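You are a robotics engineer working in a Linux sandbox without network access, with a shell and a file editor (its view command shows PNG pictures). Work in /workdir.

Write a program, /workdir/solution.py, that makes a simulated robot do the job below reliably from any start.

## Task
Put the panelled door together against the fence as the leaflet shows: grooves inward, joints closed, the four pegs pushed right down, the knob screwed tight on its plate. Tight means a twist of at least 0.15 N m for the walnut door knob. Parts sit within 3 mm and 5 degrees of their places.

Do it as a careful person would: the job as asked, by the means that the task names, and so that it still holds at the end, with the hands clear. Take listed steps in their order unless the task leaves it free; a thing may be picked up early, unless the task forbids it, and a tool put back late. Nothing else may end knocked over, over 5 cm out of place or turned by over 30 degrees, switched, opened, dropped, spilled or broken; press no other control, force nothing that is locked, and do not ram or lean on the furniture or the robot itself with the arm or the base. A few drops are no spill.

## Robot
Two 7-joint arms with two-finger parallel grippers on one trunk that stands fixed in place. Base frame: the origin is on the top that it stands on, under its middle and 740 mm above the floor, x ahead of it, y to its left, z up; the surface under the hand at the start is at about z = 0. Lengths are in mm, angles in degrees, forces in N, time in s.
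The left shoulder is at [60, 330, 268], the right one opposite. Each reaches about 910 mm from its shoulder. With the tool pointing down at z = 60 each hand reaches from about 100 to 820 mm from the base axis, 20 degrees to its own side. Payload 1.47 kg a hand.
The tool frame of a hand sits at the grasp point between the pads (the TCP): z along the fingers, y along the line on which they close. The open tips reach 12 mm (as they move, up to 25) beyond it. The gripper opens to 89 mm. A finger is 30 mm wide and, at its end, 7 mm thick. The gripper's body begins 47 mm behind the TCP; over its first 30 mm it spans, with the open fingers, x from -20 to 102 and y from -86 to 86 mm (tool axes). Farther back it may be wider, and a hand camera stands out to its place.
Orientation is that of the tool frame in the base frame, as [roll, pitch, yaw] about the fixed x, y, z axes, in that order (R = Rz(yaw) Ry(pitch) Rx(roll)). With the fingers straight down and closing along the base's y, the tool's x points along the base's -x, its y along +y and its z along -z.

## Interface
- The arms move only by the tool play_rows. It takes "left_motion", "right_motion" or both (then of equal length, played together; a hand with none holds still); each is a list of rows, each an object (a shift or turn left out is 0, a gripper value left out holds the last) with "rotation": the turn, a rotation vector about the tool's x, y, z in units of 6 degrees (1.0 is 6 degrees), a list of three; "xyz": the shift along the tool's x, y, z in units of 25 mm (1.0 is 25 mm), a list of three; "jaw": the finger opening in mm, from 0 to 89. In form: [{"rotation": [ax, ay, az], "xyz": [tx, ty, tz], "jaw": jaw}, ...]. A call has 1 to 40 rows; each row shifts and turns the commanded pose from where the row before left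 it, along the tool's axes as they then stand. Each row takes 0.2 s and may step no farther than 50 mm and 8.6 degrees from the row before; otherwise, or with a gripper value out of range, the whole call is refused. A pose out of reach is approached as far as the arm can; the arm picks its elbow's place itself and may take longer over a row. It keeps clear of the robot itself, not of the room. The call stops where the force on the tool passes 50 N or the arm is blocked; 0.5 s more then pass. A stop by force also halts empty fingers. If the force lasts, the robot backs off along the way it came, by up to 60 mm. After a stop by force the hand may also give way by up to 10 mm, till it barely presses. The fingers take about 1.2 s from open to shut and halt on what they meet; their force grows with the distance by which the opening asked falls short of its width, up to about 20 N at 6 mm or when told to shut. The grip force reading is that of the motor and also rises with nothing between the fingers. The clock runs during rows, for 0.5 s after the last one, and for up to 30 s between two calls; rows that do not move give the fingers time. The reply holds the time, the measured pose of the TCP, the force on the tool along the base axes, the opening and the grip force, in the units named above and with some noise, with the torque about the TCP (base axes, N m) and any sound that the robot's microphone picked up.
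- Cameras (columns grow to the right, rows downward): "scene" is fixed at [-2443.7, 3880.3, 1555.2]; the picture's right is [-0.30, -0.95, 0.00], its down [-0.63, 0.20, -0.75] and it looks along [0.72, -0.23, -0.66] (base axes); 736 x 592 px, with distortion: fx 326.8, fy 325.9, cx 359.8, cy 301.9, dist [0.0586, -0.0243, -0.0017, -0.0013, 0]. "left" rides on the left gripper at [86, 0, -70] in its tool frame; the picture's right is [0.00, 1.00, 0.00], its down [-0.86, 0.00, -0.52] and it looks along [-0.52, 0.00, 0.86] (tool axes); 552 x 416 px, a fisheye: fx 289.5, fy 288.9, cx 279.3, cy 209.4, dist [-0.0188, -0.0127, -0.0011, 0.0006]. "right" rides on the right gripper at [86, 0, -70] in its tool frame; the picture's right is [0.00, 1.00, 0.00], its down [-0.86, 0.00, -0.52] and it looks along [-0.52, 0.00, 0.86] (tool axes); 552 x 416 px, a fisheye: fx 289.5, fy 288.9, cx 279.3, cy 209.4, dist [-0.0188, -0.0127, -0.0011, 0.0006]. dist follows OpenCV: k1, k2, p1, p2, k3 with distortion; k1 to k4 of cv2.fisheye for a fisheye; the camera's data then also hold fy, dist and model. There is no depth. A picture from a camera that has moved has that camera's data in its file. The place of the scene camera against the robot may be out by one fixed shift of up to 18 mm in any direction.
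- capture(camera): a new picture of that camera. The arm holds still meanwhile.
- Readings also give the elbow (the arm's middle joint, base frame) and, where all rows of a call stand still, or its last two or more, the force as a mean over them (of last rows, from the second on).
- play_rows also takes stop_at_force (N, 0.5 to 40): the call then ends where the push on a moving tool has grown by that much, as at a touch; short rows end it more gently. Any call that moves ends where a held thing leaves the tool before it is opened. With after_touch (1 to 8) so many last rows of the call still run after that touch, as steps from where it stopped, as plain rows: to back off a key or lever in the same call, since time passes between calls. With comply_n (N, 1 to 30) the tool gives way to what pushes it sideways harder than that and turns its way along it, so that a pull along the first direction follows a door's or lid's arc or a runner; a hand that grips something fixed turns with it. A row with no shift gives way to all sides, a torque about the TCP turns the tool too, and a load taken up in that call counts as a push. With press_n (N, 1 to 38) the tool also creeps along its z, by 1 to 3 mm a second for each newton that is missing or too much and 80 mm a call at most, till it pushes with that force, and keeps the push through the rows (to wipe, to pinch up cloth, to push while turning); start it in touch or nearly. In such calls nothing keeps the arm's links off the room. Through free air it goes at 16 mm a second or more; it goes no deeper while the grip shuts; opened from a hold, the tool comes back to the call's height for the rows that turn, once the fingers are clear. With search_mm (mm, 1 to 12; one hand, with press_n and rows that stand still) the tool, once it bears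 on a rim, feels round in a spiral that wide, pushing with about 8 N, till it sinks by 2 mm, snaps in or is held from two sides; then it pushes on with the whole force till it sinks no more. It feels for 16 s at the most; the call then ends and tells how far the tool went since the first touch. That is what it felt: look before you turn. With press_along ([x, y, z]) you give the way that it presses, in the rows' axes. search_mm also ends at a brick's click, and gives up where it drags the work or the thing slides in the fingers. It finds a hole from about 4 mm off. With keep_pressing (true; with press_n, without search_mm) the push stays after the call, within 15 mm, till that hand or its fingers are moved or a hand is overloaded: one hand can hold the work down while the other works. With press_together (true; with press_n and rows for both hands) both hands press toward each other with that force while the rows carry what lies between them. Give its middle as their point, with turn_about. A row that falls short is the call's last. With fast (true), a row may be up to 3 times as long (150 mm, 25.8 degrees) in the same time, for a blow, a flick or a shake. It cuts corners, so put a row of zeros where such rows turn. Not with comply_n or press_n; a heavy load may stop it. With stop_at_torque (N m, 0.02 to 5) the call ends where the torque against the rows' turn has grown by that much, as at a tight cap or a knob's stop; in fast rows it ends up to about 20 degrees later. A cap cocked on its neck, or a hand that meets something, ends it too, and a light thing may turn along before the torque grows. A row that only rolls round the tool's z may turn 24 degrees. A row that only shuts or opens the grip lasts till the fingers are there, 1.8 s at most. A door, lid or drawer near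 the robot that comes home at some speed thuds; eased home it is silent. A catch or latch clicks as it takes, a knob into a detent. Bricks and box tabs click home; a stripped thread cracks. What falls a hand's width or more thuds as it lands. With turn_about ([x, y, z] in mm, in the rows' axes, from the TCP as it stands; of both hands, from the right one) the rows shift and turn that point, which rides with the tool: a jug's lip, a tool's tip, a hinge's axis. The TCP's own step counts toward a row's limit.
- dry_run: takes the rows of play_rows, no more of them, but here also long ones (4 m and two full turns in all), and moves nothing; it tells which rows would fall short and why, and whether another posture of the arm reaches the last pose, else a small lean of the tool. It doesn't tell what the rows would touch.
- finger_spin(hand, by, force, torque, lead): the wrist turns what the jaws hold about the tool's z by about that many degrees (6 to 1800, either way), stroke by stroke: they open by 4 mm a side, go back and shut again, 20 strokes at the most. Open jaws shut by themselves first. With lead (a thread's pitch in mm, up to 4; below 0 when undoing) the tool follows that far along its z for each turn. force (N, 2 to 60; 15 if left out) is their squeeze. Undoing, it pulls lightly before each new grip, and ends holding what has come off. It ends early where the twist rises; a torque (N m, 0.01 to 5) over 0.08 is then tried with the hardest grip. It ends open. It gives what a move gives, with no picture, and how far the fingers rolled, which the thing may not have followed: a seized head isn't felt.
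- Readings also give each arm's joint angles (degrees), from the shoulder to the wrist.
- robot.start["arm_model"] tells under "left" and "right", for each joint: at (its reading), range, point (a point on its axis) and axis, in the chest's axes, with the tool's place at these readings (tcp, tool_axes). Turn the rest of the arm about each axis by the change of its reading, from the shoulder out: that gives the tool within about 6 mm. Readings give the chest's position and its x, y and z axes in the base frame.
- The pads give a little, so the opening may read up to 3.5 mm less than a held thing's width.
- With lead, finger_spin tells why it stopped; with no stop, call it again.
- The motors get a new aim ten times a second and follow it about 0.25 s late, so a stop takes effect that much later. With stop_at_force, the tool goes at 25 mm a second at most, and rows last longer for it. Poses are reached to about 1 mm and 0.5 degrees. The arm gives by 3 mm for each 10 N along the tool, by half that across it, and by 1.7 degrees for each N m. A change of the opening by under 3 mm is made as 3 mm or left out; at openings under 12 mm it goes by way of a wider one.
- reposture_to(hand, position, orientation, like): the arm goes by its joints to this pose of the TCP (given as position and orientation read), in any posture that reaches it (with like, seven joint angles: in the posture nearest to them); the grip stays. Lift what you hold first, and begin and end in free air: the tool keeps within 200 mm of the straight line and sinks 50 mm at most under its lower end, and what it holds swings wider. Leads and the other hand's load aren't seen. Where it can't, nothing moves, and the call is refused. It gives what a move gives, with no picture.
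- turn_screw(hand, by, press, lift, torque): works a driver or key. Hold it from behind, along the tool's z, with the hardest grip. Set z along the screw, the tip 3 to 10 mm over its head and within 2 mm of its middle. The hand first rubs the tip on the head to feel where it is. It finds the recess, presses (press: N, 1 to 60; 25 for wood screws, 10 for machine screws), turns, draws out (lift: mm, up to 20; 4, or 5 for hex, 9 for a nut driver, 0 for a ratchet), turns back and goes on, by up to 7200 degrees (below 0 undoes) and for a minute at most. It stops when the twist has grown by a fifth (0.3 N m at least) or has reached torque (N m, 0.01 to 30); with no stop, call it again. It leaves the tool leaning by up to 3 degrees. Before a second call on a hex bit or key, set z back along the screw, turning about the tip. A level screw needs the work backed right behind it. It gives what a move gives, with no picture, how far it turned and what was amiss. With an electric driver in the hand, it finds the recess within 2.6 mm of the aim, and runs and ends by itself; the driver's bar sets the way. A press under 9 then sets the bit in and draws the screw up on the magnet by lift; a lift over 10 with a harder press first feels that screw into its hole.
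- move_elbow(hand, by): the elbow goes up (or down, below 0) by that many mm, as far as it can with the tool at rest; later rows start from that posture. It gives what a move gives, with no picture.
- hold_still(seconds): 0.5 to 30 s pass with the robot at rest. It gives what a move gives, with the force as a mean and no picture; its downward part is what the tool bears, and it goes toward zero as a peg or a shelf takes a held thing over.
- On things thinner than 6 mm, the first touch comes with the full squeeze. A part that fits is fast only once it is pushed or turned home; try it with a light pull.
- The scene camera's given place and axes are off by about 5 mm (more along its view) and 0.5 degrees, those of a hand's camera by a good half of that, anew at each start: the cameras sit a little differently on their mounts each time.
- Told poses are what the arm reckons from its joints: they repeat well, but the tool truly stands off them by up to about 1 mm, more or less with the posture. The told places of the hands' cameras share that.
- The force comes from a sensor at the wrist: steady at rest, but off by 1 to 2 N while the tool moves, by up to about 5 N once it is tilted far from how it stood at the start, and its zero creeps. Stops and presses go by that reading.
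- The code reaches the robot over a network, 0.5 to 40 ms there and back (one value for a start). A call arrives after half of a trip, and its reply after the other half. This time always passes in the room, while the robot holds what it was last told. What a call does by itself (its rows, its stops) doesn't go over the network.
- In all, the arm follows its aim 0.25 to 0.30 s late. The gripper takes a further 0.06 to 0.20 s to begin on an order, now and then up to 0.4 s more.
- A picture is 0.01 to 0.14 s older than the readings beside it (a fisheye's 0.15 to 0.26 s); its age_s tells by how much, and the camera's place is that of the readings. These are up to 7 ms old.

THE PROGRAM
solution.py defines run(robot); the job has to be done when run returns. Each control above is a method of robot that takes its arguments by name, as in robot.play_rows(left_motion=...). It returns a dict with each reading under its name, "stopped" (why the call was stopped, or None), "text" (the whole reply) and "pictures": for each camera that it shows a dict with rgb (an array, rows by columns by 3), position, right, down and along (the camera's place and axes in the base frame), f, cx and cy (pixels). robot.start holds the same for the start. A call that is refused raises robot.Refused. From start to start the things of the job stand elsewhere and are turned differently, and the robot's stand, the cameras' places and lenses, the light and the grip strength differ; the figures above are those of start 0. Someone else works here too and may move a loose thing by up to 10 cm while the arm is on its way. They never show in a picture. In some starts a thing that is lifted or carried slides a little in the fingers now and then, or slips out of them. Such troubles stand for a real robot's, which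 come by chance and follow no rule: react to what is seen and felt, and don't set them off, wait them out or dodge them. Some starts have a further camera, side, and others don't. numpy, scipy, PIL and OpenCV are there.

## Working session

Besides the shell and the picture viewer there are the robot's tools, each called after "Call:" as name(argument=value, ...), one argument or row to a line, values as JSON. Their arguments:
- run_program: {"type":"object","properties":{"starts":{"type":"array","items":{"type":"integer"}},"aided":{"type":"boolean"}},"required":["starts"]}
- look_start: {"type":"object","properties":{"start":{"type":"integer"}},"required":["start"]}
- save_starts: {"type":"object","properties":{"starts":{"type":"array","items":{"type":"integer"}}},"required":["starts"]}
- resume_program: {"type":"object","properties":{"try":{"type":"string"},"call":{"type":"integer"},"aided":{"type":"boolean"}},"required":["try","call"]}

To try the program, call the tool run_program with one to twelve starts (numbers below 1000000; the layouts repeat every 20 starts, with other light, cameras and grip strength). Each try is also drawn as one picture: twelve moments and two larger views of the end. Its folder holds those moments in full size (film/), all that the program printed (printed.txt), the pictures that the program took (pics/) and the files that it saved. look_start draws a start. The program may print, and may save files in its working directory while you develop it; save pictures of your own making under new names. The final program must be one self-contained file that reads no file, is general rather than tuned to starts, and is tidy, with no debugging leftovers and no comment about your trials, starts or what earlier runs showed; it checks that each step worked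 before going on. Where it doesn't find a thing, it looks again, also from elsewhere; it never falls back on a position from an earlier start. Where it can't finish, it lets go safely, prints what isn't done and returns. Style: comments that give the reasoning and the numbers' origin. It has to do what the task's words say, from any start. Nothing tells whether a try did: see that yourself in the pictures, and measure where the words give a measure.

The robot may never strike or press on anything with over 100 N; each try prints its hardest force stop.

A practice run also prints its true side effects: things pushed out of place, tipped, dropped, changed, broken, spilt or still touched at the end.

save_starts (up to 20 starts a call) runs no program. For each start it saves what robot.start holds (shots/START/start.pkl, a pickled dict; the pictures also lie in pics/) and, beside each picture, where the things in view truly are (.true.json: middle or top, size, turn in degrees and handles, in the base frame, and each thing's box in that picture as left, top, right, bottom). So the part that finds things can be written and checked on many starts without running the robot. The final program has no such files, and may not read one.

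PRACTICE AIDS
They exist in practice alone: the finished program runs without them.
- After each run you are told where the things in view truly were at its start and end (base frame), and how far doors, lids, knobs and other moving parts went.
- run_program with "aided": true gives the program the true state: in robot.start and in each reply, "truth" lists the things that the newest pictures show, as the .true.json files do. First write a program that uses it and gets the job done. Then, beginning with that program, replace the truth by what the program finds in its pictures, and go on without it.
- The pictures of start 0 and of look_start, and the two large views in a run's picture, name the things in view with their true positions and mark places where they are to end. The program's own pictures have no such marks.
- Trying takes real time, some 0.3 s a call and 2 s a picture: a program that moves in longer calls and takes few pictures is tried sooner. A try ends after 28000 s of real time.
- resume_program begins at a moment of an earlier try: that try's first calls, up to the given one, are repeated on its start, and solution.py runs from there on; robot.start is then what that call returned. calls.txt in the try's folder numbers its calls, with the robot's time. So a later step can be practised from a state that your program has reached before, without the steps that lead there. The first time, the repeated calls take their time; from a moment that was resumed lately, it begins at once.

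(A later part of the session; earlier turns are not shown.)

```bash
cd /workdir && ls -la . src dev runs && wc -l src/* dev/* && cat src/a_shapes.py
```

```text
.:
total 60
drwxr-xr-x  9 agent agent  4096 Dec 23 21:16 .
drwxr-xr-x 22 root  root   4096 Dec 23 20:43 ..
drwxr-xr-x  2 agent agent  4096 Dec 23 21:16 dev
drwxr-xr-x  2 agent agent  4096 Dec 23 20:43 pics
-rw-r--r--  1 agent agent  1500 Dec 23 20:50 plot_layouts.py
drwxr-xr-x 11 agent agent  4096 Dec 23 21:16 runs
drwxr-xr-x 22 agent agent  4096 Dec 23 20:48 shots
-rw-r--r--  1 agent agent 18713 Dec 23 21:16 solution.py
drwxr-xr-x  2 agent agent  4096 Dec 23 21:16 src
drwxr-xr-x  3 agent agent  4096 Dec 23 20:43 start0
drwxr-xr-x  2 agent agent  4096 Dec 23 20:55 v

dev:
total 52
drwxr-xr-x 2 agent agent 4096 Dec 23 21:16 .
drwxr-xr-x 9 agent agent 4096 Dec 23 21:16 ..
-rw-r--r-- 1 agent agent 3579 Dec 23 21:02 base.py
-rw-r--r-- 1 agent agent  765 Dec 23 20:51 cam.py
-rw-r--r-- 1 agent agent  675 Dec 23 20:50 e1.py
-rw-r--r-- 1 agent agent 1539 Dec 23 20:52 e2.py
-rw-r--r-- 1 agent agent 1723 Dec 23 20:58 e3.py
-rw-r--r-- 1 agent agent 1386 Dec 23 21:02 e4.py
-rw-r--r-- 1 agent agent 1269 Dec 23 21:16 e5.py
-rw-r--r-- 1 agent agent 7195 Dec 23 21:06 fit0.py
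-rw-r--r-- 1 agent agent 1497 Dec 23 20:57 kin.py
-rw-r--r-- 1 agent agent 1683 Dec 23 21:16 log.py

runs:
total 44
drwxr-xr-x 11 agent agent 4096 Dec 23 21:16 .
drwxr-xr-x  9 agent agent 4096 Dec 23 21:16 ..
drwxr-xr-x  3 agent agent 4096 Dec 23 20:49 002_start2
drwxr-xr-x  4 agent agent 4096 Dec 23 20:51 003_start0
drwxr-xr-x  4 agent agent 4096 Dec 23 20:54 004_start0
drwxr-xr-x  4 agent agent 4096 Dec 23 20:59 005_start0
drwxr-xr-x  4 agent agent 4096 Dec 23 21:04 006_start0
drwxr-xr-x  4 agent agent 4096 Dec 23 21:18 007_start0
drwxr-xr-x  4 agent agent 4096 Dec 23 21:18 007_start17
drwxr-xr-x  4 agent agent 4096 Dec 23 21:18 007_start3
drwxr-xr-x  4 agent agent 4096 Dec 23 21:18 007_start6

src:
total 32
drwxr-xr-x 2 agent agent 4096 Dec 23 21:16 .
drwxr-xr-x 9 agent agent 4096 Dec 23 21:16 ..
-rw-r--r-- 1 agent agent 8569 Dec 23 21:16 a_shapes.py
-rw-r--r-- 1 agent agent 2975 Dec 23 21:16 b_view.py
-rw-r--r-- 1 agent agent 4217 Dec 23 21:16 d_arm.py
  205 src/a_shapes.py
   56 src/b_view.py
   88 src/d_arm.py
   67 dev/base.py
   15 dev/cam.py
   17 dev/e1.py
   36 dev/e2.py
   34 dev/e3.py
   30 dev/e4.py
   24 dev/e5.py
  121 dev/fit0.py
   29 dev/kin.py
   24 dev/log.py
  746 total
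"""Puts the panelled door together against the fence, in the leaflet's order.

The hand cameras survey the table and are calibrated on its fixed things. Each
part is laid down just short of its place, measured again, and slid home on
the table, which keeps tongues and grooves level with each other. The right arm
does the joinery; the left one hands over what lies beyond the right one's reach.

Units are mm, degrees and N. A thing's pose is [x, y, yaw] in the base frame.
"""
import itertools
import math
from collections import namedtuple

import cv2
import numpy as np
from scipy.spatial.transform import Rotation


class Retry(Exception):
    """The table is not as expected: look it over again and repeat the step."""


class GiveUp(Exception):
    """The job cannot be finished."""


def wrap(angle, period=360.0):
    return (angle + period / 2) % period - period / 2


def turn_z(yaw):
    c, s = math.cos(math.radians(yaw)), math.sin(math.radians(yaw))
    return np.array([[c, -s, 0.0], [s, c, 0.0], [0.0, 0.0, 1.0]])


def compose(frame, local):
    """The pose that `local` has when it is given in the axes of `frame`."""
    x, y, _ = turn_z(frame[2]) @ [local[0], local[1], 0.0]
    return np.array([frame[0] + x, frame[1] + y, frame[2] + local[2]])


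def relative(frame, pose):
    """The inverse of compose: `pose` in the axes of `frame`."""
    x, y, _ = turn_z(-frame[2]) @ [pose[0] - frame[0], pose[1] - frame[1], 0.0]
    return np.array([x, y, wrap(pose[2] - frame[2])])


def lattice(*axes):
    return np.stack(np.meshgrid(*axes, indexing="ij"), -1).reshape(-1, len(axes)).astype(float)


def spaced(low, high, step):
    return np.linspace(low, high, int(math.ceil((high - low) / step)) + 1)


# --------------------------------------------------------------------------
# The things, as boxes and upright cylinders. Sizes were measured by fitting
# these shapes to close pictures. x runs along a part, +y toward its groove.
# --------------------------------------------------------------------------

# Typical colours of lit top faces; side faces are about half as bright.
COLOURS = {"table": (70, 95, 118), "cherry": (165, 108, 76), "fence": (115, 78, 52),
           "maple": (215, 203, 150), "beech": (180, 145, 95), "brass": (165, 130, 45),
           "walnut": (75, 52, 42), "hole": (35, 25, 22), "steel": (120, 125, 130),
           "paper": (200, 200, 190)}
STUFF = {name: i for i, name in enumerate(COLOURS)}
PALETTE = np.array(list(COLOURS.values()), float)

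# `edged` says that the rim of the solid's top face is sharp enough to measure.
Solid = namedtuple("Solid", "stuff round low high edged")


def box(stuff, length, width, z0, z1, x=0.0, y=0.0, edged=True):
    return Solid(STUFF[stuff], False, np.array([x - length / 2, y - width / 2, z0]),
                 np.array([x + length / 2, y + width / 2, z1]), edged)


def disc(stuff, diameter, z0, z1, x=0.0, y=0.0, edged=True):
    return box(stuff, diameter, diameter, z0, z1, x, y, edged)._replace(round=True)


def mark(stuff, diameter, z, x=0.0, y=0.0):
    return disc(stuff, diameter, z - 0.01, z + 0.01, x, y)


THICK = 18.0
PEG_HOLES = [(-113.0, 4.0), (113.0, 4.0)]
PEG_SEATS = [(x, y) for x in (-22.0, 22.0) for y in (-22.0, 22.0)]
STILE = [box("cherry", 262, 36, 0, THICK)] + [mark("hole", 8.2, THICK, *at) for at in PEG_HOLES]
SHAPES = {
    # The fence's origin is the middle of its inner face; +x points into it.
    "fence": [box("fence", 27, 304, 0, 14, x=13.5)]
    + [box("fence", 30, 18, 0, 14, x=-15, y=y) for y in (-143, 143)]
    + [mark("steel", 7.5, 14, 13.5, y) for y in (-120, 0, 120)],
    "peg block": [box("beech", 72, 72, 0, 16), mark("steel", 7.5, 16)],
    "plate stand": [box("beech", 36, 36, 0, 3, edged=False)],
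    # The leaflet is a tent, 193 deep and 265 high, given as a stair that encloses it.
    "leaflet": [box("paper", 193 * (1 - z / 265), 420, z, z + 16.6, edged=False)
                for z in np.arange(0, 265, 16.6)],
    "hinge stile": STILE,
    "knob stile": STILE + [disc("brass", 6, THICK, 28.5, edged=False)],
    "end rail": [box("cherry", 108, 36, 0, THICK), box("cherry", 159, 24, 6, 12)]
    + [mark("hole", 9, 12, x) for x in (-68, 68)],
    "narrow rail": [box("cherry", 108, 26, 0, THICK), box("cherry", 117, 14, 6, 11.5, edged=False)],
    "panel": [box("maple", 116.4, 54.6, 6.5, 11.5), box("maple", 104, 42, 0, THICK, edged=False)],
    "plate": [disc("brass", 26, 0, 4)],
    "knob": [disc("walnut", 28, 17, 22), disc("walnut", 20, 0, 27, edged=False)],
    "peg": [disc("walnut", 8, 0, 38, edged=False)],
}


def rim_points(solids):
    """Points along the measurable rims, about 2 mm apart, and their tangents."""
    points, tangents = [], []
    for solid in solids:
        if not solid.edged:
            continue
        middle, half = (solid.low + solid.high) / 2, (solid.high - solid.low) / 2
        middle[2] = solid.high[2]
        if solid.round:
            for a in np.linspace(0, 2 * math.pi, int(4.5 * half[0]), endpoint=False):
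                points.append(middle + half[0] * np.array([math.cos(a), math.sin(a), 0]))
                tangents.append([-math.sin(a), math.cos(a), 0])
            continue
        for along, side in itertools.product((0, 1), (-1, 1)):
            for s in spaced(2.5 - half[along], half[along] - 2.5, 2.2):
                point = middle.copy()
                point[along] += s
                point[1 - along] += side * half[1 - along]
                points.append(point)
                tangents.append(np.eye(3)[along])
    return np.reshape(points, (-1, 3)), np.reshape(tangents, (-1, 3))


RIMS = {kind: rim_points(solids) for kind, solids in SHAPES.items()}


class Thing:
    def __init__(self, kind, pose, z=0.0, loose=False):
        self.kind, self.pose, self.z, self.loose = kind, np.array(pose, float), z, loose
        self.solids = SHAPES[kind]
        self.low = np.min([s.low for s in self.solids], axis=0)
        self.high = np.max([s.high for s in self.solids], axis=0)
        self.radius = float(np.hypot(*np.maximum(self.high, -self.low)[:2]))

    @property
    def origin(self):
        return np.array([self.pose[0], self.pose[1], self.z])

    def to_base(self, points):
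        return np.asarray(points, float) @ turn_z(self.pose[2]).T + self.origin

    def at(self, pose):
        return Thing(self.kind, pose, self.z, self.loose)


def cast(things, eye, rays):
    """What each ray meets first: (multiple of the ray, stuff, whether a top face)."""
    depth = eye[2] / np.maximum(-rays[:, 2], 1e-9)
    stuff, top = np.zeros(len(rays), int), np.ones(len(rays), bool)
    for thing in things:
        axes = turn_z(thing.pose[2])
        start, way = (eye - thing.origin) @ axes, rays @ axes + 1e-9
        for solid in thing.solids:
            a, b = (solid.low - start) / way, (solid.high - start) / way
            enter, leave = np.minimum(a, b), np.maximum(a, b)
            if solid.round:
                centre = ((solid.low + solid.high) / 2 - start)[:2]
                radius, flat = (solid.high[0] - solid.low[0]) / 2, (way[:, :2] ** 2).sum(1)
                middle = way[:, :2] @ centre / flat
                square = middle ** 2 - (centre @ centre - radius ** 2) / flat
                half = np.where(square > 0, np.sqrt(np.abs(square)), -1.0)
                enter[:, :2], leave[:, :2] = (middle - half)[:, None], (middle + half)[:, None]
            t = enter.max(1)
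            hit = (t > 0) & (t < leave.min(1)) & (t < depth)
            depth[hit], stuff[hit], top[hit] = t[hit], solid.stuff, enter[hit].argmax(1) == 2
    return depth, stuff, top


# --------------------------------------------------------------------------
# The hand. Its pose is [x, y, z, yaw, tilt about x, tilt about y]: at yaw 0 it
# points down, closes along y and has its camera on the robot's side.
# --------------------------------------------------------------------------

OPEN = 89.0
CAMERA_MOUNT = np.array([86.0, 0.0, -70.0])


def hand_pose(flat, z, tilt=(0.0, 0.0)):
    return np.array([flat[0], flat[1], z, flat[2], tilt[0], tilt[1]], float)


def hand_axes(pose):
    upright = turn_z(pose[3]) * [-1.0, 1.0, -1.0]
    if not (pose[4] or pose[5]):
        return upright
    return Rotation.from_rotvec([pose[4], pose[5], 0.0], degrees=True).as_matrix() @ upright


def tip_depth(opening):
    """How far the fingertips reach past the TCP. They swing on 55 mm links;
    touching the table gave 12.3 mm when open and 25.2 mm at an opening of 19."""
    return 25.2 - 55 + math.sqrt(55 ** 2 - (opening / 2 - 9.5) ** 2)
```

```bash
cd /workdir && cat src/b_view.py src/d_arm.py dev/log.py dev/e5.py
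```

```text
# --------------------------------------------------------------------------
# Seeing
# --------------------------------------------------------------------------

class View:
    """One fisheye picture. `error` is its camera's mounting error (three shifts
    and three turns in the camera's axes), shared by all views of that camera."""

    def __init__(self, picture, error, tool, opening):
        self.picture, self.error, self.f = picture, error, picture["f"]
        self.told_eye = np.array(picture["position"], float)
        self.told_axes = Rotation.from_matrix([picture[k] for k in ("right", "down", "along")]).as_matrix()
        self.rgb = picture["rgb"].astype(np.float32)
        self.rgb[self.hidden(tool, opening)] = np.nan
        some = self.rgb[::4, ::4].reshape(-1, 3)
        bluish = some[some[:, 2] > 1.2 * some[:, 0] + 5]
        self.table_colour = np.median(bluish, axis=0) if len(bluish) > 200 else PALETTE[0]

    @property
    def eye(self):
        return self.told_eye + self.error[:3] @ self.told_axes

    @property
    def axes(self):
        return Rotation.from_rotvec(self.error[3:], degrees=True).as_matrix() @ self.told_axes

    def project(self, points):
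        x, y, z = np.moveaxis((points - self.eye) @ self.axes.T, -1, 0)
        r = np.hypot(x, y)
        angle = np.minimum(np.arctan2(r, z), 1.5)
        scale = angle * np.polyval([*self.picture["dist"][::-1], 1.0], angle ** 2) / np.maximum(r, 1e-9)
        return np.stack([self.picture["cx"] + self.f * x * scale,
                         self.picture["cy"] + self.picture["fy"] * y * scale], -1)

    def hidden(self, tool, opening):
        """Pixels that show the gripper or lie outside the image circle."""
        rows, columns = np.indices(self.rgb.shape[:2])
        radius = np.hypot(columns - self.picture["cx"], rows - self.picture["cy"])
        mask = ((radius > 0.94 * self.f) | (rows > self.picture["cy"] + 0.5 * self.f)).astype(np.uint8)
        slack = 1.0 if self.error.any() else 4.5  # for the mounting error while it is unknown
        tip, inner = tip_depth(opening), opening / 2 - slack
        finger = ((-15 - slack, 15 + slack), (inner, inner + 11 + 2 * slack), (tip - 40, tip + slack))
        links = ((-18, 16 + slack), (inner - 3, inner + 42), (-55, tip - 33 + slack))
        for (xs, ys, zs), side in itertools.product((finger, links), (-1, 1)):
            corners = (lattice(xs, ys, zs) * [1, side, 1]) @ hand_axes(tool).T + tool[:3]
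            cv2.fillConvexPoly(mask, cv2.convexHull(self.project(corners).round().astype(np.int32)), 1)
        return mask > 0

    def colours(self, points):
        """The picture's colours at points of the base frame; NaN where it has none."""
        pixels = self.project(points).astype(np.float32)
        grid = pixels if pixels.ndim == 3 else pixels[None]
        found = cv2.remap(self.rgb, grid, None, cv2.INTER_LINEAR, borderValue=(np.nan,) * 3)
        return found.reshape(points.shape)


# --------------------------------------------------------------------------
# Moving
# --------------------------------------------------------------------------

# Link lengths from the arm model: shoulder to elbow, elbow to wrist (with the
# angles by which their offsets bend them), wrist to tool axis, wrist to TCP.
UPPER_ARM, FOREARM, UPPER_BEND, FOREARM_BEND, WRIST_OFFSET, HAND_LENGTH = 297.7, 351.2, 10.16, 12.75, 76.0, 247.0


class Arm:
    def __init__(self, robot, side):
        self.robot, self.side, self.reading = robot, side, robot.start
        model = robot.start["arm_model"][side]
        self.shoulder = np.add(model["point"][1], robot.start["chest position"])
        self.handed = np.sign(model["axis"][0][2])  # the left arm's joints count the other way
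        self.camera_error = np.zeros(6)
        self.jaw = OPEN
        self.pose = np.zeros(6)
        self.pose = self.measured()
        roll = self.handed * self.read("joint angles")[6]
        self.pose[3] += 360 * round((self.roll(self.pose) - roll) / 360)

    def read(self, name):
        return self.reading[f"{self.side}_{name}"]

    def measured(self):
        axes = Rotation.from_euler("xyz", self.read("orientation"), degrees=True).as_matrix()
        tilt = np.degrees(np.arcsin([axes[1, 2], -axes[0, 2]]))
        flat = Rotation.from_rotvec([*-tilt, 0.0], degrees=True).as_matrix() @ axes
        yaw = math.degrees(math.atan2(-flat[1, 0], -flat[0, 0]))
        return np.array([*self.read("position"), self.pose[3] + wrap(yaw - self.pose[3]), *tilt])

    def bearing(self, pose):
        return math.degrees(math.atan2(pose[1] - self.shoulder[1], pose[0] - self.shoulder[0]))

    def roll(self, pose):
        """The last joint's angle: 0 with the camera on the side away from the shoulder."""
        return self.bearing(pose) + 180 - pose[3]

    def unwound(self, pose):
        """The same pose with its yaw counted so that the last joint is within its range."""
        pose = np.array(pose, float)
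        pose[3] += 360 * round(self.roll(pose) / 360)
        return pose

    def play(self, rows, **options):
        self.reading = self.robot.play_rows(**{f"{self.side}_motion": rows}, **options)
        return self.reading["stopped"]

    def move(self, *goals, step=45.0, jaw=None, touch=None, rest=0):
        """Goes through the goals in straight lines. Returns why it stopped short, or None."""
        poses = [self.pose]
        for goal in goals:
            change = goal - poses[-1]
            count = math.ceil(max(np.linalg.norm(change[:3]) / step,
                                  (abs(change[3]) + np.linalg.norm(change[4:])) / 8.4, 1e-6))
            poses += list(np.linspace(poses[-1], goal, count + 1)[1:])
        poses += [poses[-1]] * rest
        self.jaw = self.jaw if jaw is None else jaw
        for first in range(0, len(poses) - 1, 40):
            batch, rows = poses[first:first + 41], []
            for a, b in zip(batch, batch[1:]):
                axes = hand_axes(a)
                turn = Rotation.from_matrix(axes.T @ hand_axes(b)).as_rotvec(degrees=True)
                rows.append({"xyz": ((b - a)[:3] @ axes / 25).tolist(), "rotation": (turn / 6).tolist()})
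            if jaw is not None:
                rows[0]["jaw"] = float(jaw)
            stopped = self.play(rows, **({"stop_at_force": float(touch)} if touch else {}))
            self.pose = batch[-1].copy()
            if stopped:
                now, line = self.measured(), batch[-1] - batch[0]
                on_line = "row's line" in stopped and np.any(line[:3])
                share = (now - batch[0])[:3] @ line[:3] / (line[:3] @ line[:3]) if on_line else 0.0
                self.pose = batch[0] + share * line if on_line else now
                return stopped
        return None

    def set_jaw(self, opening):
        """Opens or shuts, waits for the fingers and returns the opening reached."""
        self.jaw = opening
        self.play([{"jaw": float(opening)}])
        return self.read("opening")

    def look(self):
        picture = self.robot.capture(camera=self.side)["pictures"][self.side]
        return View(picture, self.camera_error, self.measured(), self.read("opening"))


import pickle, time
np.set_printoptions(precision=2,suppress=True,linewidth=200)
class Spy:
    """wraps the robot: logs every call and keeps pictures"""
    def __init__(s,robot,start=None):
        s._r=robot; s.Refused=robot.Refused; s.start=start or robot.start; s.pics=[]; s.n=0; s.last=dict(robot.start); s.f=open('log.txt','w'); s.tag=''; s.truth=None
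    def log(s,*a): print(*a,file=s.f,flush=True)
    def __getattr__(s,name):
        fn=getattr(s._r,name)
        def call(**k):
            r=fn(**k); s.n+=1
            if r.get('truth'): s.truth=r['truth']
            if name=='capture':
                h=k['camera']; p=dict(r['pictures'][h]); p.update(hand=h,n=s.n,tag=s.tag,truth=r.get('truth'),reading={a:b for a,b in s.last.items() if a.startswith(h)})
                s.pics.append(p); s.log(f"#{s.n} capture {h} -> pic {len(s.pics)-1}")
            elif name!='dry_run':
                s.last=r; h=k.get('hand') or ('left' if 'left_motion' in k else 'right')
                o={a:b for a,b in k.items() if 'motion' not in a and a not in('hand','like','position','orientation')}
                extra={a:b for a,b in r.items() if not a.startswith(('left','right','chest')) and a not in('text','clock','stopped','truth','pictures')}
                g=lambda n:r[h+'_'+n]
                s.log(f"#{s.n} {name[:4]} {h[0]} {o or ''} t{r['clock']} p{g('position')} o{g('orientation')} F{g('force')} T{g('torque')} w{g('opening')} g{g('finger_force')} J{[int(x) for x in g('joint angles')]} e{[int(x) for x in g('elbow')]} {(r['stopped'] or '')[:150]} {extra or ''}")
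            return r
        return call
    def save(s): pickle.dump(s.pics,open('pics.pkl','wb'))
def run(robot):
    spy=Spy(robot); L,R=Arm(spy,'left'),Arm(spy,'right'); t0=time.time()
    def go(a,x,y,z,yaw,look=True):
        a.move(a.unwound(hand_pose((x,y,yaw),z)),rest=2); spy.log('   err',a.measured()-a.pose)
        if look: a.look()
    for a in(L,R):
        p=a.pose.copy(); p[2]=max(p[2],320); p[0]=min(p[0],430); a.move(p)
    p=L.pose.copy(); p[1]=max(p[1],250); L.move(p)
    go(L,430,380,320,70); go(L,400,330,320,180); go(L,400,130,320,170) if False else None
    go(L,310,380,430,180,False)
    go(R,400,-150,320,180); go(R,400,-400,320,190); go(R,430,-400,320,290); go(R,400,50,320,180); go(R,330,-100,320,100)
    T={t['name']:t for t in robot.start['truth']}
    fx,fy=T['brass knob plate']['centre'][0]+65,T['brass knob plate']['centre'][1]+400
    for yaw in(100,180,260,310): go(R,fx-125,fy,130,yaw)
    go(R,fx-125,fy,130,180,False)
    if abs(fy-40)<1:
        go(R,fx-100,fy-30,70,180)
        for d in [(0.3,0,0)]*4+[(0,0.3,0)]*4+[(0,0,-.3)]*3:
            R.move(R.pose+np.r_[d,0,0,0],rest=2); spy.log('   err',R.measured()-R.pose, R.pose); R.look()
    go(R,310,-330,430,180,False)
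    bx,by=fx-10,fy+375
    go(L,bx-60,by-40,320,180)
    for yaw in(60,130,200,270): go(L,bx-30,by,130,yaw)
    spy.save(); print('real',time.time()-t0)
```

```bash
cd /workdir && cat dev/fit0.py dev/cam.py plot_layouts.py; ls runs/007_start0 runs/007_start0/pics | head -50; cat runs/007_start0/log.txt | cut -c1-260 | tail -70
```

```text
# development fitter with free dimensions
import numpy as np, cv2, pickle
from scipy.spatial.transform import Rotation as Rot
from scipy.optimize import least_squares
np.set_printoptions(precision=2,suppress=True,linewidth=200)
COL={'table':(70,95,118),'wood':(165,108,76),'fence':(115,78,52),'maple':(215,203,150),'dark':(35,25,22),'steel':(120,125,130),'walnut':(75,52,42),'beech':(180,145,95),'brass':(165,130,45)}
NAMES=list(COL); CV=np.array([COL[n] for n in NAMES],float)
class View:
    def __init__(s,pic,cal=None):
        s.pic=pic; s.rgb=pic['rgb'].astype(np.float32); s.p0=np.array(pic['position'],float)
        s.A0=Rot.from_matrix(np.array([pic['right'],pic['down'],pic['along']])).as_matrix()
        s.set(np.zeros(6) if cal is None else cal)
    def pose(s,cal): return s.p0+s.A0.T@cal[:3], Rot.from_rotvec(np.radians(cal[3:6])).as_matrix()@s.A0
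    def set(s,cal): s.p,s.A=s.pose(cal)
    def project(s,P):
        d=(P-s.p)@s.A.T; r=np.hypot(d[...,0],d[...,1]); th=np.arctan2(r,d[...,2]); k=s.pic['dist']; t2=th*th
        m=th*(1+t2*(k[0]+t2*(k[1]+t2*(k[2]+t2*k[3]))))/np.maximum(r,1e-9)
        uv=np.stack([s.pic['cx']+s.pic['f']*d[...,0]*m,s.pic['cy']+s.pic['fy']*d[...,1]*m],-1)
        uv[th>0.97]=-100
        return uv
    def sample(s,P):
        uv=s.project(P).astype(np.float32)
        return cv2.remap(s.rgb,uv[...,0],uv[...,1],cv2.INTER_CUBIC,borderValue=(np.nan,)*3)
def box(m,x0,x1,y0,y1,z0,z1): return (m,0,np.array([x0,y0,z0],float),np.array([x1,y1,z1],float))
def cyl(m,x,y,r,z0,z1): return (m,1,np.array([x-r,y-r,z0],float),np.array([x+r,y+r,z1],float))
def spot(m,x,y,r,z): return cyl(m,x,y,r,z-.01,z+.01)
def Rz(a): a=np.radians(a); return np.array([[np.cos(a),-np.sin(a),0],[np.sin(a),np.cos(a),0],[0,0,1]])
def cast(solids,o,D):
    best=np.where(D[:,2]<0,-o[2]/np.minimum(D[:,2],-1e-9),1e9); mat=np.zeros(len(D),int); top=np.ones(len(D),bool)
    D=np.where(np.abs(D)<1e-9,1e-9,D)
    for m,rnd,lo,hi in solids:
        a=(lo-o)/D;b=(hi-o)/D; n=np.minimum(a,b); f=np.maximum(a,b)
        if rnd:
            c=((lo+hi)/2-o)[:2]; r=(hi[0]-lo[0])/2; dd=(D[:,:2]**2).sum(1); mid=D[:,:2]@c/dd; h2=mid**2-(c@c-r*r)/dd
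            hh=np.where(h2>0,np.sqrt(np.abs(h2)),-1); n[:,0]=n[:,1]=mid-hh; f[:,0]=f[:,1]=mid+hh
        t=n.max(1); hit=(t<f.min(1))&(t<best)&(t>0)
        best[hit]=t[hit]; mat[hit]=NAMES.index(m); top[hit]=n[hit].argmax(1)==2
    return best,mat,top
def samples(solids,step=2.5):
    I=[];F=[];T=[]
    for i,(m,rnd,lo,hi) in enumerate(solids):
        thin=hi[2]-lo[2]<.1
        if rnd:
            n=max(16,int(np.pi*(hi[0]-lo[0])/1.5))
            for a in np.arange(n)*2*np.pi/n:
                for z in (1,): I.append(i);F.append([.5+.5*np.cos(a),.5+.5*np.sin(a),z]);T.append([-np.sin(a),np.cos(a),0])
        else:
            for ax in range(2):
                L=hi[ax]-lo[ax]; n=max(1,int((L-3)/step)); o=[k for k in range(3) if k!=ax]
                for u in(0,1):
                    for v in(1,):
                        for k in range(n):
                            f=[0,0,0]; f[ax]=(1.5+(k+.5)*(L-3)/n)/L; f[o[0]]=u; f[o[1]]=v; I.append(i);F.append(f);T.append(np.eye(3)[ax])
    return np.array(I),np.array(F,float),np.array(T,float)
def pts(solids,I,F):
    lo=np.array([s[2] for s in solids])[I]; hi=np.array([s[3] for s in solids])[I]; return lo+F*(hi-lo)
def match(v,solids,pose,rng):
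    R=Rz(pose[2]); t=np.array([pose[0],pose[1],0]); I,F,T=samples(solids); P=pts(solids,I,F); o=R.T@(v.p-t)
    D=P-o; d=np.linalg.norm(D,axis=1); N=np.cross(D,T); N/=np.linalg.norm(N,axis=1)[:,None]; px=(d/v.pic['f'])[:,None]
    vis=cast(solids,o,D/d[:,None])[0]>d-.3
    L=[cast(solids,o,D+N*px*k)[1:] for k in(-3,-.3,.3,3)]
    m=[l[0] for l in L]; tp=[l[1] for l in L]
    col=[CV[a]*np.where(b,1,.5)[:,None] for a,b in L]
    sil=((m[1]==5)!=(m[2]==5))
    red=[c[:,0] for c in col]; st=red[2]-red[1]
    ok=vis&(sil|((np.abs(st)>35)&(np.abs(red[0]-red[1])<.5*np.abs(st))&(np.abs(red[3]-red[2])<.5*np.abs(st))))
    out2=(m[2]==5); c=np.where(out2[:,None],col[1],col[2]); Ws=np.stack([-c[:,2]/c[:,0],0*d,1+0*d],1)*np.where(out2,1,-1)[:,None]
    W=np.where(sil[:,None],Ws,np.sign(st)[:,None]*[1,0,0]); W=W/np.maximum(np.linalg.norm(W,axis=1),1e-6)[:,None]
    I,F,T,P,N,px,W,sil=[a[ok] for a in(I,F,T,P,N,px,W,sil)]
    if len(I)==0: return None
    s=np.arange(-rng-2,rng+2.01,.5)
    prof=sum(v.sample((P[:,None]+N[:,None]*px[:,None]*s[None,:,None]+(T*px*k)[:,None])@R.T+t) for k in(-1,0,1))/3
    sig=(prof*W[:,None]).sum(2); good=np.isfinite(sig).all(1); sig=np.nan_to_num(sig)
    g=sum(sig[:,4+k:len(s)-4+k]-sig[:,4-k:len(s)-4-k] for k in(1,2,3))/3
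    j=g.argmax(1); good&=(j>0)&(j<g.shape[1]-1); j=np.clip(j,1,g.shape[1]-2); a=np.arange(len(j))
    y0,y1,y2=g[a,j-1],g[a,j],g[a,j+1]; off=s[j+4]+.5*.5*(y0-y2)/np.minimum(y0-2*y1+y2,-1e-6)
    good&=y1>6
    e1=prof[a,np.clip(j-1,0,None)];e2=prof[a,np.clip(j+9,None,len(s)-1)]
    blue=np.maximum(e1[:,2]/(e1[:,0]+1),e2[:,2]/(e2[:,0]+1)); red=np.minimum(e1[:,2]/(e1[:,0]+1),e2[:,2]/(e2[:,0]+1))
    st=np.array([s_[0]=='steel' for s_ in solids])[I]
    good&=red<.92
    Q=(P+N*px*off[:,None])@R.T+t
    ray=(Q-v.p)@v.A.T; n=np.cross(ray,T@R.T@v.A.T); n/=np.linalg.norm(n,axis=1)[:,None]
    return dict(I=I[good],F=F[good],n=(n/px)[good],sil=sil[good],Q=Q[good],tot=len(good))
def resid(v,M,solids,pose,cal):
    p,A=v.pose(cal); P=pts(solids,M['I'],M['F'])@Rz(pose[2]).T+[pose[0],pose[1],0]
    return (((P-p)@A.T)*M['n']).sum(1)
def solve(items,X,free,prior={},ranges=(8,5,3,2,2),verbose=True):
    """items: (view, model(X), posekey, calkey)"""
    def cal(X,it): return X[it[3]]+(X[it[4]] if len(it)>4 else 0)
    for rng in ranges:
        Ms=[]
        for it in items:
            v,mod,pk=it[:3]; v.set(cal(X,it)); Ms.append(match(v,mod(X),X[pk],rng))
        x0=np.concatenate([np.atleast_1d(X[k]) for k in free])
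        def un(x):
            Y=dict(X);i=0
            for k in free:
                n=np.size(X[k]); Y[k]=x[i:i+n] if np.ndim(X[k]) else x[i]; i+=n
            return Y
        def f(x,w=None):
            Y=un(x); r=np.concatenate([resid(it[0],M,it[1](Y),Y[it[2]],cal(Y,it)) for it,M in zip(items,Ms) if M is not None])
            if w is None: return r
            return np.r_[r*w,np.concatenate([np.atleast_1d((Y[k]-m)/sg) for k,(m,sg) in prior.items()]+[(x-x0)*.02])]
        x=x0
        for k in range(3):
            r=f(x); w=1/np.sqrt(1+(r/(rng/(2+2*k)))**2)
            x=least_squares(f,x,args=(w,),max_nfev=4).x
        X.update(un(x))
    if verbose:
        for it,M in zip(items,Ms):
            if M is None: continue
            r=resid(it[0],M,it[1](X),X[it[2]],cal(X,it)); print(it[2],len(r),M['tot'],'mad %.2f'%(1.48*np.median(np.abs(r))) if len(r) else '',end=' | ')
        print()
    return Ms
def draw(v,M,solids,pose,sc=3):
    im=cv2.resize(v.pic['rgb'],None,fx=sc,fy=sc,interpolation=cv2.INTER_CUBIC)
    P=pts(solids,M['I'],M['F'])@Rz(pose[2]).T+[pose[0],pose[1],0]
    for a,b in zip(v.project(P),v.project(M['Q'])):
        cv2.circle(im,tuple(np.round((a+.5)*sc-.5).astype(int).tolist()),1,(0,255,0),-1); cv2.circle(im,tuple(np.round((b+.5)*sc-.5).astype(int).tolist()),1,(255,0,0),-1)
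    return im
import numpy as np, cv2
def project(pic,P):
    P=np.asarray(P,float); d=P-np.asarray(pic['position'])
    x=d@np.asarray(pic['right']); y=d@np.asarray(pic['down']); z=d@np.asarray(pic['along'])
    r=np.hypot(x,y); th=np.arctan2(r,z); k=pic['dist']; t2=th*th
    td=th*(1+t2*(k[0]+t2*(k[1]+t2*(k[2]+t2*k[3]))))
    s=td/np.maximum(r,1e-9)
    u=pic['cx']+pic['f']*x*s; v=pic['cy']+pic['fy']*y*s
    bad=th>1.3
    return np.stack([np.where(bad,-1e4,u),np.where(bad,-1e4,v)],-1)
def ortho(pic,o,ex,ey,w,h,sc):
    X,Y=np.meshgrid(np.arange(w)/sc,np.arange(h)/sc)
    P=np.asarray(o,float)+X[...,None]*np.asarray(ex,float)+Y[...,None]*np.asarray(ey,float)
    uv=project(pic,P).astype(np.float32)
    return cv2.remap(pic['rgb'],uv[...,0],uv[...,1],cv2.INTER_CUBIC)
import json,glob,numpy as np,cv2
def things(s):
    T={}
    for f in glob.glob(f'/workdir/shots/{s}/pics/*.true.json'):
        for t in json.load(open(f))['things']:
            T[(t['name'],tuple(t['centre']))]=t
    return list(T.values())
if __name__=='__main__':
    import pickle
    sc=0.33
    tiles=[]
    for s in range(20):
        im=np.full((280,500,3),255,np.uint8)
        P=lambda x,y:(int(230-y*sc),int(260-x*sc))
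        for t in things(s):
            c=np.array(t['centre'][:2]);a=np.radians(t['yaw']);u=np.array([np.cos(a),np.sin(a)]);v=np.array([-u[1],u[0]])
            L,W=t['size'][:2]
            pts=[c+u*L/2*i+v*W/2*j for i,j in[(1,1),(1,-1),(-1,-1),(-1,1)]]
            col={'hinge stile':(255,0,0),'knob stile':(0,0,255),'end rail':(0,150,0),'narrow rail':(150,0,150),'maple panel':(0,180,220)}.get(t['name'],(0,0,0))
            cv2.polylines(im,[np.array([P(*p) for p in pts])],True,col,1,cv2.LINE_AA)
            if L>50 and 'leaf' not in t['name']: cv2.line(im,P(*c),P(*(c+v*W)),col,1)
        d=pickle.load(open(f'shots/{s}/start.pkl','rb'))
        for h in('left','right'):
            cv2.circle(im,P(*d[h+'_position'][:2]),4,(0,0,255),1)
        for y in(330,-330): cv2.circle(im,P(60,y),15,(100,100,100),1)
        cv2.putText(im,str(s)+' n=%d'%len(things(s)),(5,20),0,0.6,(0,0,0),1)
        cv2.rectangle(im,(0,0),(499,279),(128,128,128),1)
        tiles.append(im)
    cv2.imwrite('v/layouts.png',np.vstack([np.hstack(tiles[i*4:i*4+4]) for i in range(5)]))
runs/007_start0:
calls.txt
film
film.png
log.txt
pics
pics.pkl
printed.txt
solution.py

runs/007_start0/pics:
000_left.json
000_left.png
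000_right.json
000_right.png
000_scene.json
000_scene.png
006_left.json
006_left.png
008_left.json
008_left.png
013_right.json
013_right.png
015_right.json
015_right.png
018_right.json
018_right.png
020_right.json
020_right.png
023_right.json
023_right.png
025_right.json
025_right.png
028_right.json
028_right.png
030_right.json
030_right.png
033_right.json
033_right.png
037_right.json
037_right.png
039_right.json
039_right.png
041_right.json
041_right.png
043_right.json
043_right.png
045_right.json
045_right.png
048_right.json
#17 play r  t33.9 p[330.9, -100.1, 319.9] o[-179.9, 0.0, -80.0] F[0.4, 0.0, 0.3] T[0.0, 0.07, 0.0] w88.8 g0.0 J[2, -28, 29, 124, 13, 80, 106] e[-41, -308, 546]  
   err [ 0.9  -0.1  -0.1  -0.    0.02 -0.1 ]
#18 capture right -> pic 6
#19 play r  t36.0 p[315.0, 40.2, 129.7] o[-179.9, -0.1, -79.9] F[0.2, -0.3, 0.1] T[0.03, 0.03, 0.0] w88.8 g0.1 J[3, 6, 53, 129, -7, 46, 140] e[122, -285, 556]  
   err [ 0.    0.2  -0.3   0.1  -0.08 -0.12]
#20 capture right -> pic 7
#21 play r  t39.0 p[315.7, 39.6, 129.5] o[180.0, 0.0, -0.1] F[0.3, -0.3, 0.0] T[0.04, 0.06, 0.01] w88.8 g0.0 J[-2, 7, 58, 129, -8, 46, 61] e[127, -288, 555]  
   err [ 0.7 -0.4 -0.5 -0.1 -0.   0. ]
#22 capture right -> pic 8
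#23 play r  t42.0 p[315.6, 39.7, 129.5] o[179.9, -0.2, 80.0] F[0.2, 0.2, 0.0] T[-0.02, 0.03, 0.0] w88.8 g0.0 J[-16, 13, 73, 129, -17, 47, -11] e[152, -304, 550]  
   err [ 0.6  -0.3  -0.5  -0.    0.18 -0.13]
#24 capture right -> pic 9
#25 play r  t44.1 p[315.5, 39.5, 129.6] o[179.9, 0.0, 129.9] F[0.1, -0.1, 0.3] T[0.02, 0.02, 0.0] w88.8 g0.0 J[-23, 23, 81, 128, -29, 51, -52] e[192, -330, 534]  
   err [ 0.5  -0.5  -0.4  -0.1   0.06 -0.08]
#26 capture right -> pic 10
#27 play r  t48.3 p[315.5, 39.1, 129.9] o[-180.0, 0.2, -0.1] F[0.4, 0.0, -0.1] T[0.0, 0.06, 0.0] w88.8 g0.0 J[-2, 7, 58, 129, -8, 46, 61] e[126, -288, 555]  
   err [ 0.5 -0.9 -0.1 -0.1  0.   0.2]
#28 play r  t49.7 p[339.8, 9.8, 69.6] o[-180.0, 0.2, 0.0] F[0.1, 0.1, 0.1] T[-0.01, 0.02, 0.0] w88.8 g0.0 J[-3, 16, 53, 133, -20, 38, 65] e[174, -293, 540]  
   err [-0.2 -0.2 -0.4  0.   0.   0.2]
#29 capture right -> pic 11
#30 play r  t50.8 p[340.9, 9.4, 69.5] o[-180.0, 0.2, 0.0] F[0.1, 0.3, 0.0] T[-0.05, 0.0, 0.0] w88.8 g0.0 J[-3, 16, 53, 133, -21, 38, 65] e[174, -293, 540]  
   err [ 0.6 -0.6 -0.5  0.   0.   0.2] [340.3  10.   70.  180.    0.    0. ]
#31 capture right -> pic 12
#32 play r  t52.0 p[340.9, 9.4, 69.5] o[-180.0, 0.2, 0.0] F[0.1, 0.3, 0.0] T[-0.05, 0.02, -0.01] w88.8 g0.2 J[-3, 16, 53, 133, -21, 38, 65] e[174, -293, 540]  
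   err [ 0.3 -0.6 -0.5  0.   0.   0.2] [340.6  10.   70.  180.    0.    0. ]
#33 capture right -> pic 13
#34 play r  t53.2 p[340.9, 9.4, 69.5] o[-180.0, 0.2, 0.0] F[0.0, 0.3, 0.1] T[-0.05, 0.0, 0.0] w88.8 g0.0 J[-3, 16, 53, 133, -21, 38, 65] e[174, -293, 540]  
   err [-0.  -0.6 -0.5  0.   0.   0.2] [340.9  10.   70.  180.    0.    0. ]
#35 capture right -> pic 14
#36 play r  t54.4 p[342.0, 9.2, 69.5] o[-180.0, 0.2, 0.0] F[0.3, -0.1, 0.3] T[0.02, 0.04, 0.0] w88.8 g0.0 J[-3, 16, 53, 133, -21, 38, 65] e[174, -293, 540]  
   err [ 0.8 -0.8 -0.5  0.   0.   0.2] [341.2  10.   70.  180.    0.    0. ]
#37 capture right -> pic 15
#38 play r  t55.5 p[342.2, 10.3, 69.7] o[-180.0, 0.2, 0.0] F[0.4, 0.0, -0.1] T[0.0, 0.06, 0.0] w88.8 g0.1 J[-2, 16, 52, 133, -21, 38, 65] e[176, -293, 540]  
   err [ 1.   0.  -0.3  0.   0.   0.2] [341.2  10.3  70.  180.    0.    0. ]
#39 capture right -> pic 16
#40 play r  t56.7 p[342.1, 10.3, 69.7] o[-180.0, 0.2, 0.0] F[0.4, 0.1, -0.1] T[-0.01, 0.05, 0.0] w88.8 g0.1 J[-2, 16, 52, 133, -21, 38, 65] e[176, -293, 540]  
   err [ 0.9 -0.3 -0.3  0.   0.   0.2] [341.2  10.6  70.  180.    0.    0. ]
#41 capture right -> pic 17
#42 play r  t57.9 p[342.2, 10.3, 69.7] o[-180.0, 0.2, 0.0] F[0.3, 0.1, 0.0] T[-0.02, 0.04, 0.0] w88.8 g0.1 J[-2, 16, 52, 133, -21, 38, 65] e[176, -293, 540]  
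   err [ 1.  -0.6 -0.3  0.   0.   0.2] [341.2  10.9  70.  180.    0.    0. ]
#43 capture right -> pic 18
#44 play r  t59.0 p[341.6, 11.4, 69.6] o[-180.0, 0.2, 0.0] F[0.1, -0.2, 0.3] T[0.03, 0.01, 0.01] w88.8 g0.0 J[-2, 16, 52, 133, -21, 38, 66] e[176, -292, 538]  
   err [ 0.4  0.2 -0.4  0.   0.   0.2] [341.2  11.2  70.  180.    0.    0. ]
#45 capture right -> pic 19
#46 play r  t60.2 p[341.6, 11.4, 69.6] o[-180.0, 0.2, 0.0] F[0.0, -0.1, 0.2] T[0.02, 0.0, 0.01] w88.8 g0.0 J[-2, 16, 52, 133, -21, 38, 66] e[176, -292, 538]  
   err [ 0.4  0.2 -0.1  0.   0.   0.2] [341.2  11.2  69.7 180.    0.    0. ]
#47 capture right -> pic 20
#48 play r  t61.4 p[341.6, 11.4, 69.6] o[-180.0, 0.2, 0.0] F[0.2, -0.1, 0.2] T[0.02, 0.02, 0.01] w88.8 g0.1 J[-2, 16, 52, 133, -21, 38, 66] e[176, -292, 538]  
   err [0.4 0.2 0.2 0.  0.  0.2] [341.2  11.2  69.4 180.    0.    0. ]
#49 capture right -> pic 21
#50 play r  t62.5 p[341.6, 11.4, 69.6] o[-180.0, 0.2, 0.0] F[0.0, -0.1, 0.2] T[0.02, 0.0, 0.01] w88.8 g0.1 J[-2, 16, 52, 133, -21, 38, 66] e[176, -292, 538]  
   err [0.4 0.2 0.5 0.  0.  0.2] [341.2  11.2  69.1 180.    0.    0. ]
#51 capture right -> pic 22
#52 play r  t65.9 p[310.0, -330.1, 429.9] o[180.0, 0.0, -0.1] F[0.3, 0.2, 0.2] T[-0.03, 0.05, 0.01] w88.8 g0.0 J[-11, -39, 6, 116, 4, 102, -5] e[-81, -296, 527]  
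   err [ 0.  -0.1 -0.1 -0.1 -0.   0. ]
#53 play l  t67.5 p[369.9, 374.9, 320.1] o[-179.9, 0.0, -0.2] F[0.0, -0.1, 0.1] T[0.02, 0.0, 0.0] w88.8 g0.0 J[-25, -33, 12, 131, 6, 81, -15] e[-42, 269, 541]  
   err [-0.1 -0.1  0.1 -0.2  0.1 -0. ]
#54 capture left -> pic 23
#55 play l  t71.4 p[399.8, 415.2, 129.9] o[179.9, 0.1, -120.2] F[0.0, 0.1, 0.1] T[-0.01, -0.01, 0.01] w88.8 g0.1 J[-4, -14, -9, 149, -3, 44, -131] e[35, 337, 564]  
   err [-0.2   0.2  -0.1  -0.2   0.14  0.04]
#56 capture left -> pic 24
#57 play l  t74.2 p[399.9, 415.1, 129.6] o[179.9, 0.1, -50.3] F[0.2, 0.0, 0.0] T[0.01, 0.01, 0.0] w88.8 g0.1 J[-12, -14, -1, 149, 0, 44, -63] e[39, 327, 565]  
   err [-0.1   0.1  -0.4  -0.3   0.01  0.14]
#58 capture left -> pic 25
#59 play l  t77.0 p[399.7, 415.0, 130.2] o[179.9, 0.1, 19.8] F[-0.2, -0.1, 0.0] T[0.02, -0.04, 0.0] w88.8 g0.0 J[-20, -14, 6, 149, 2, 45, 3] e[41, 317, 565]  
   err [-0.3   0.    0.2  -0.2  -0.13  0.06]
#60 capture left -> pic 26
#61 play l  t79.7 p[399.7, 414.9, 129.9] o[-180.0, 0.1, 89.7] F[0.1, 0.0, -0.1] T[0.01, 0.0, -0.01] w88.8 g0.0 J[-31, -15, 17, 149, 6, 45, 70] e[44, 302, 564]  
   err [-0.3 -0.1 -0.1 -0.3 -0.1  0. ]
#62 capture left -> pic 27
```

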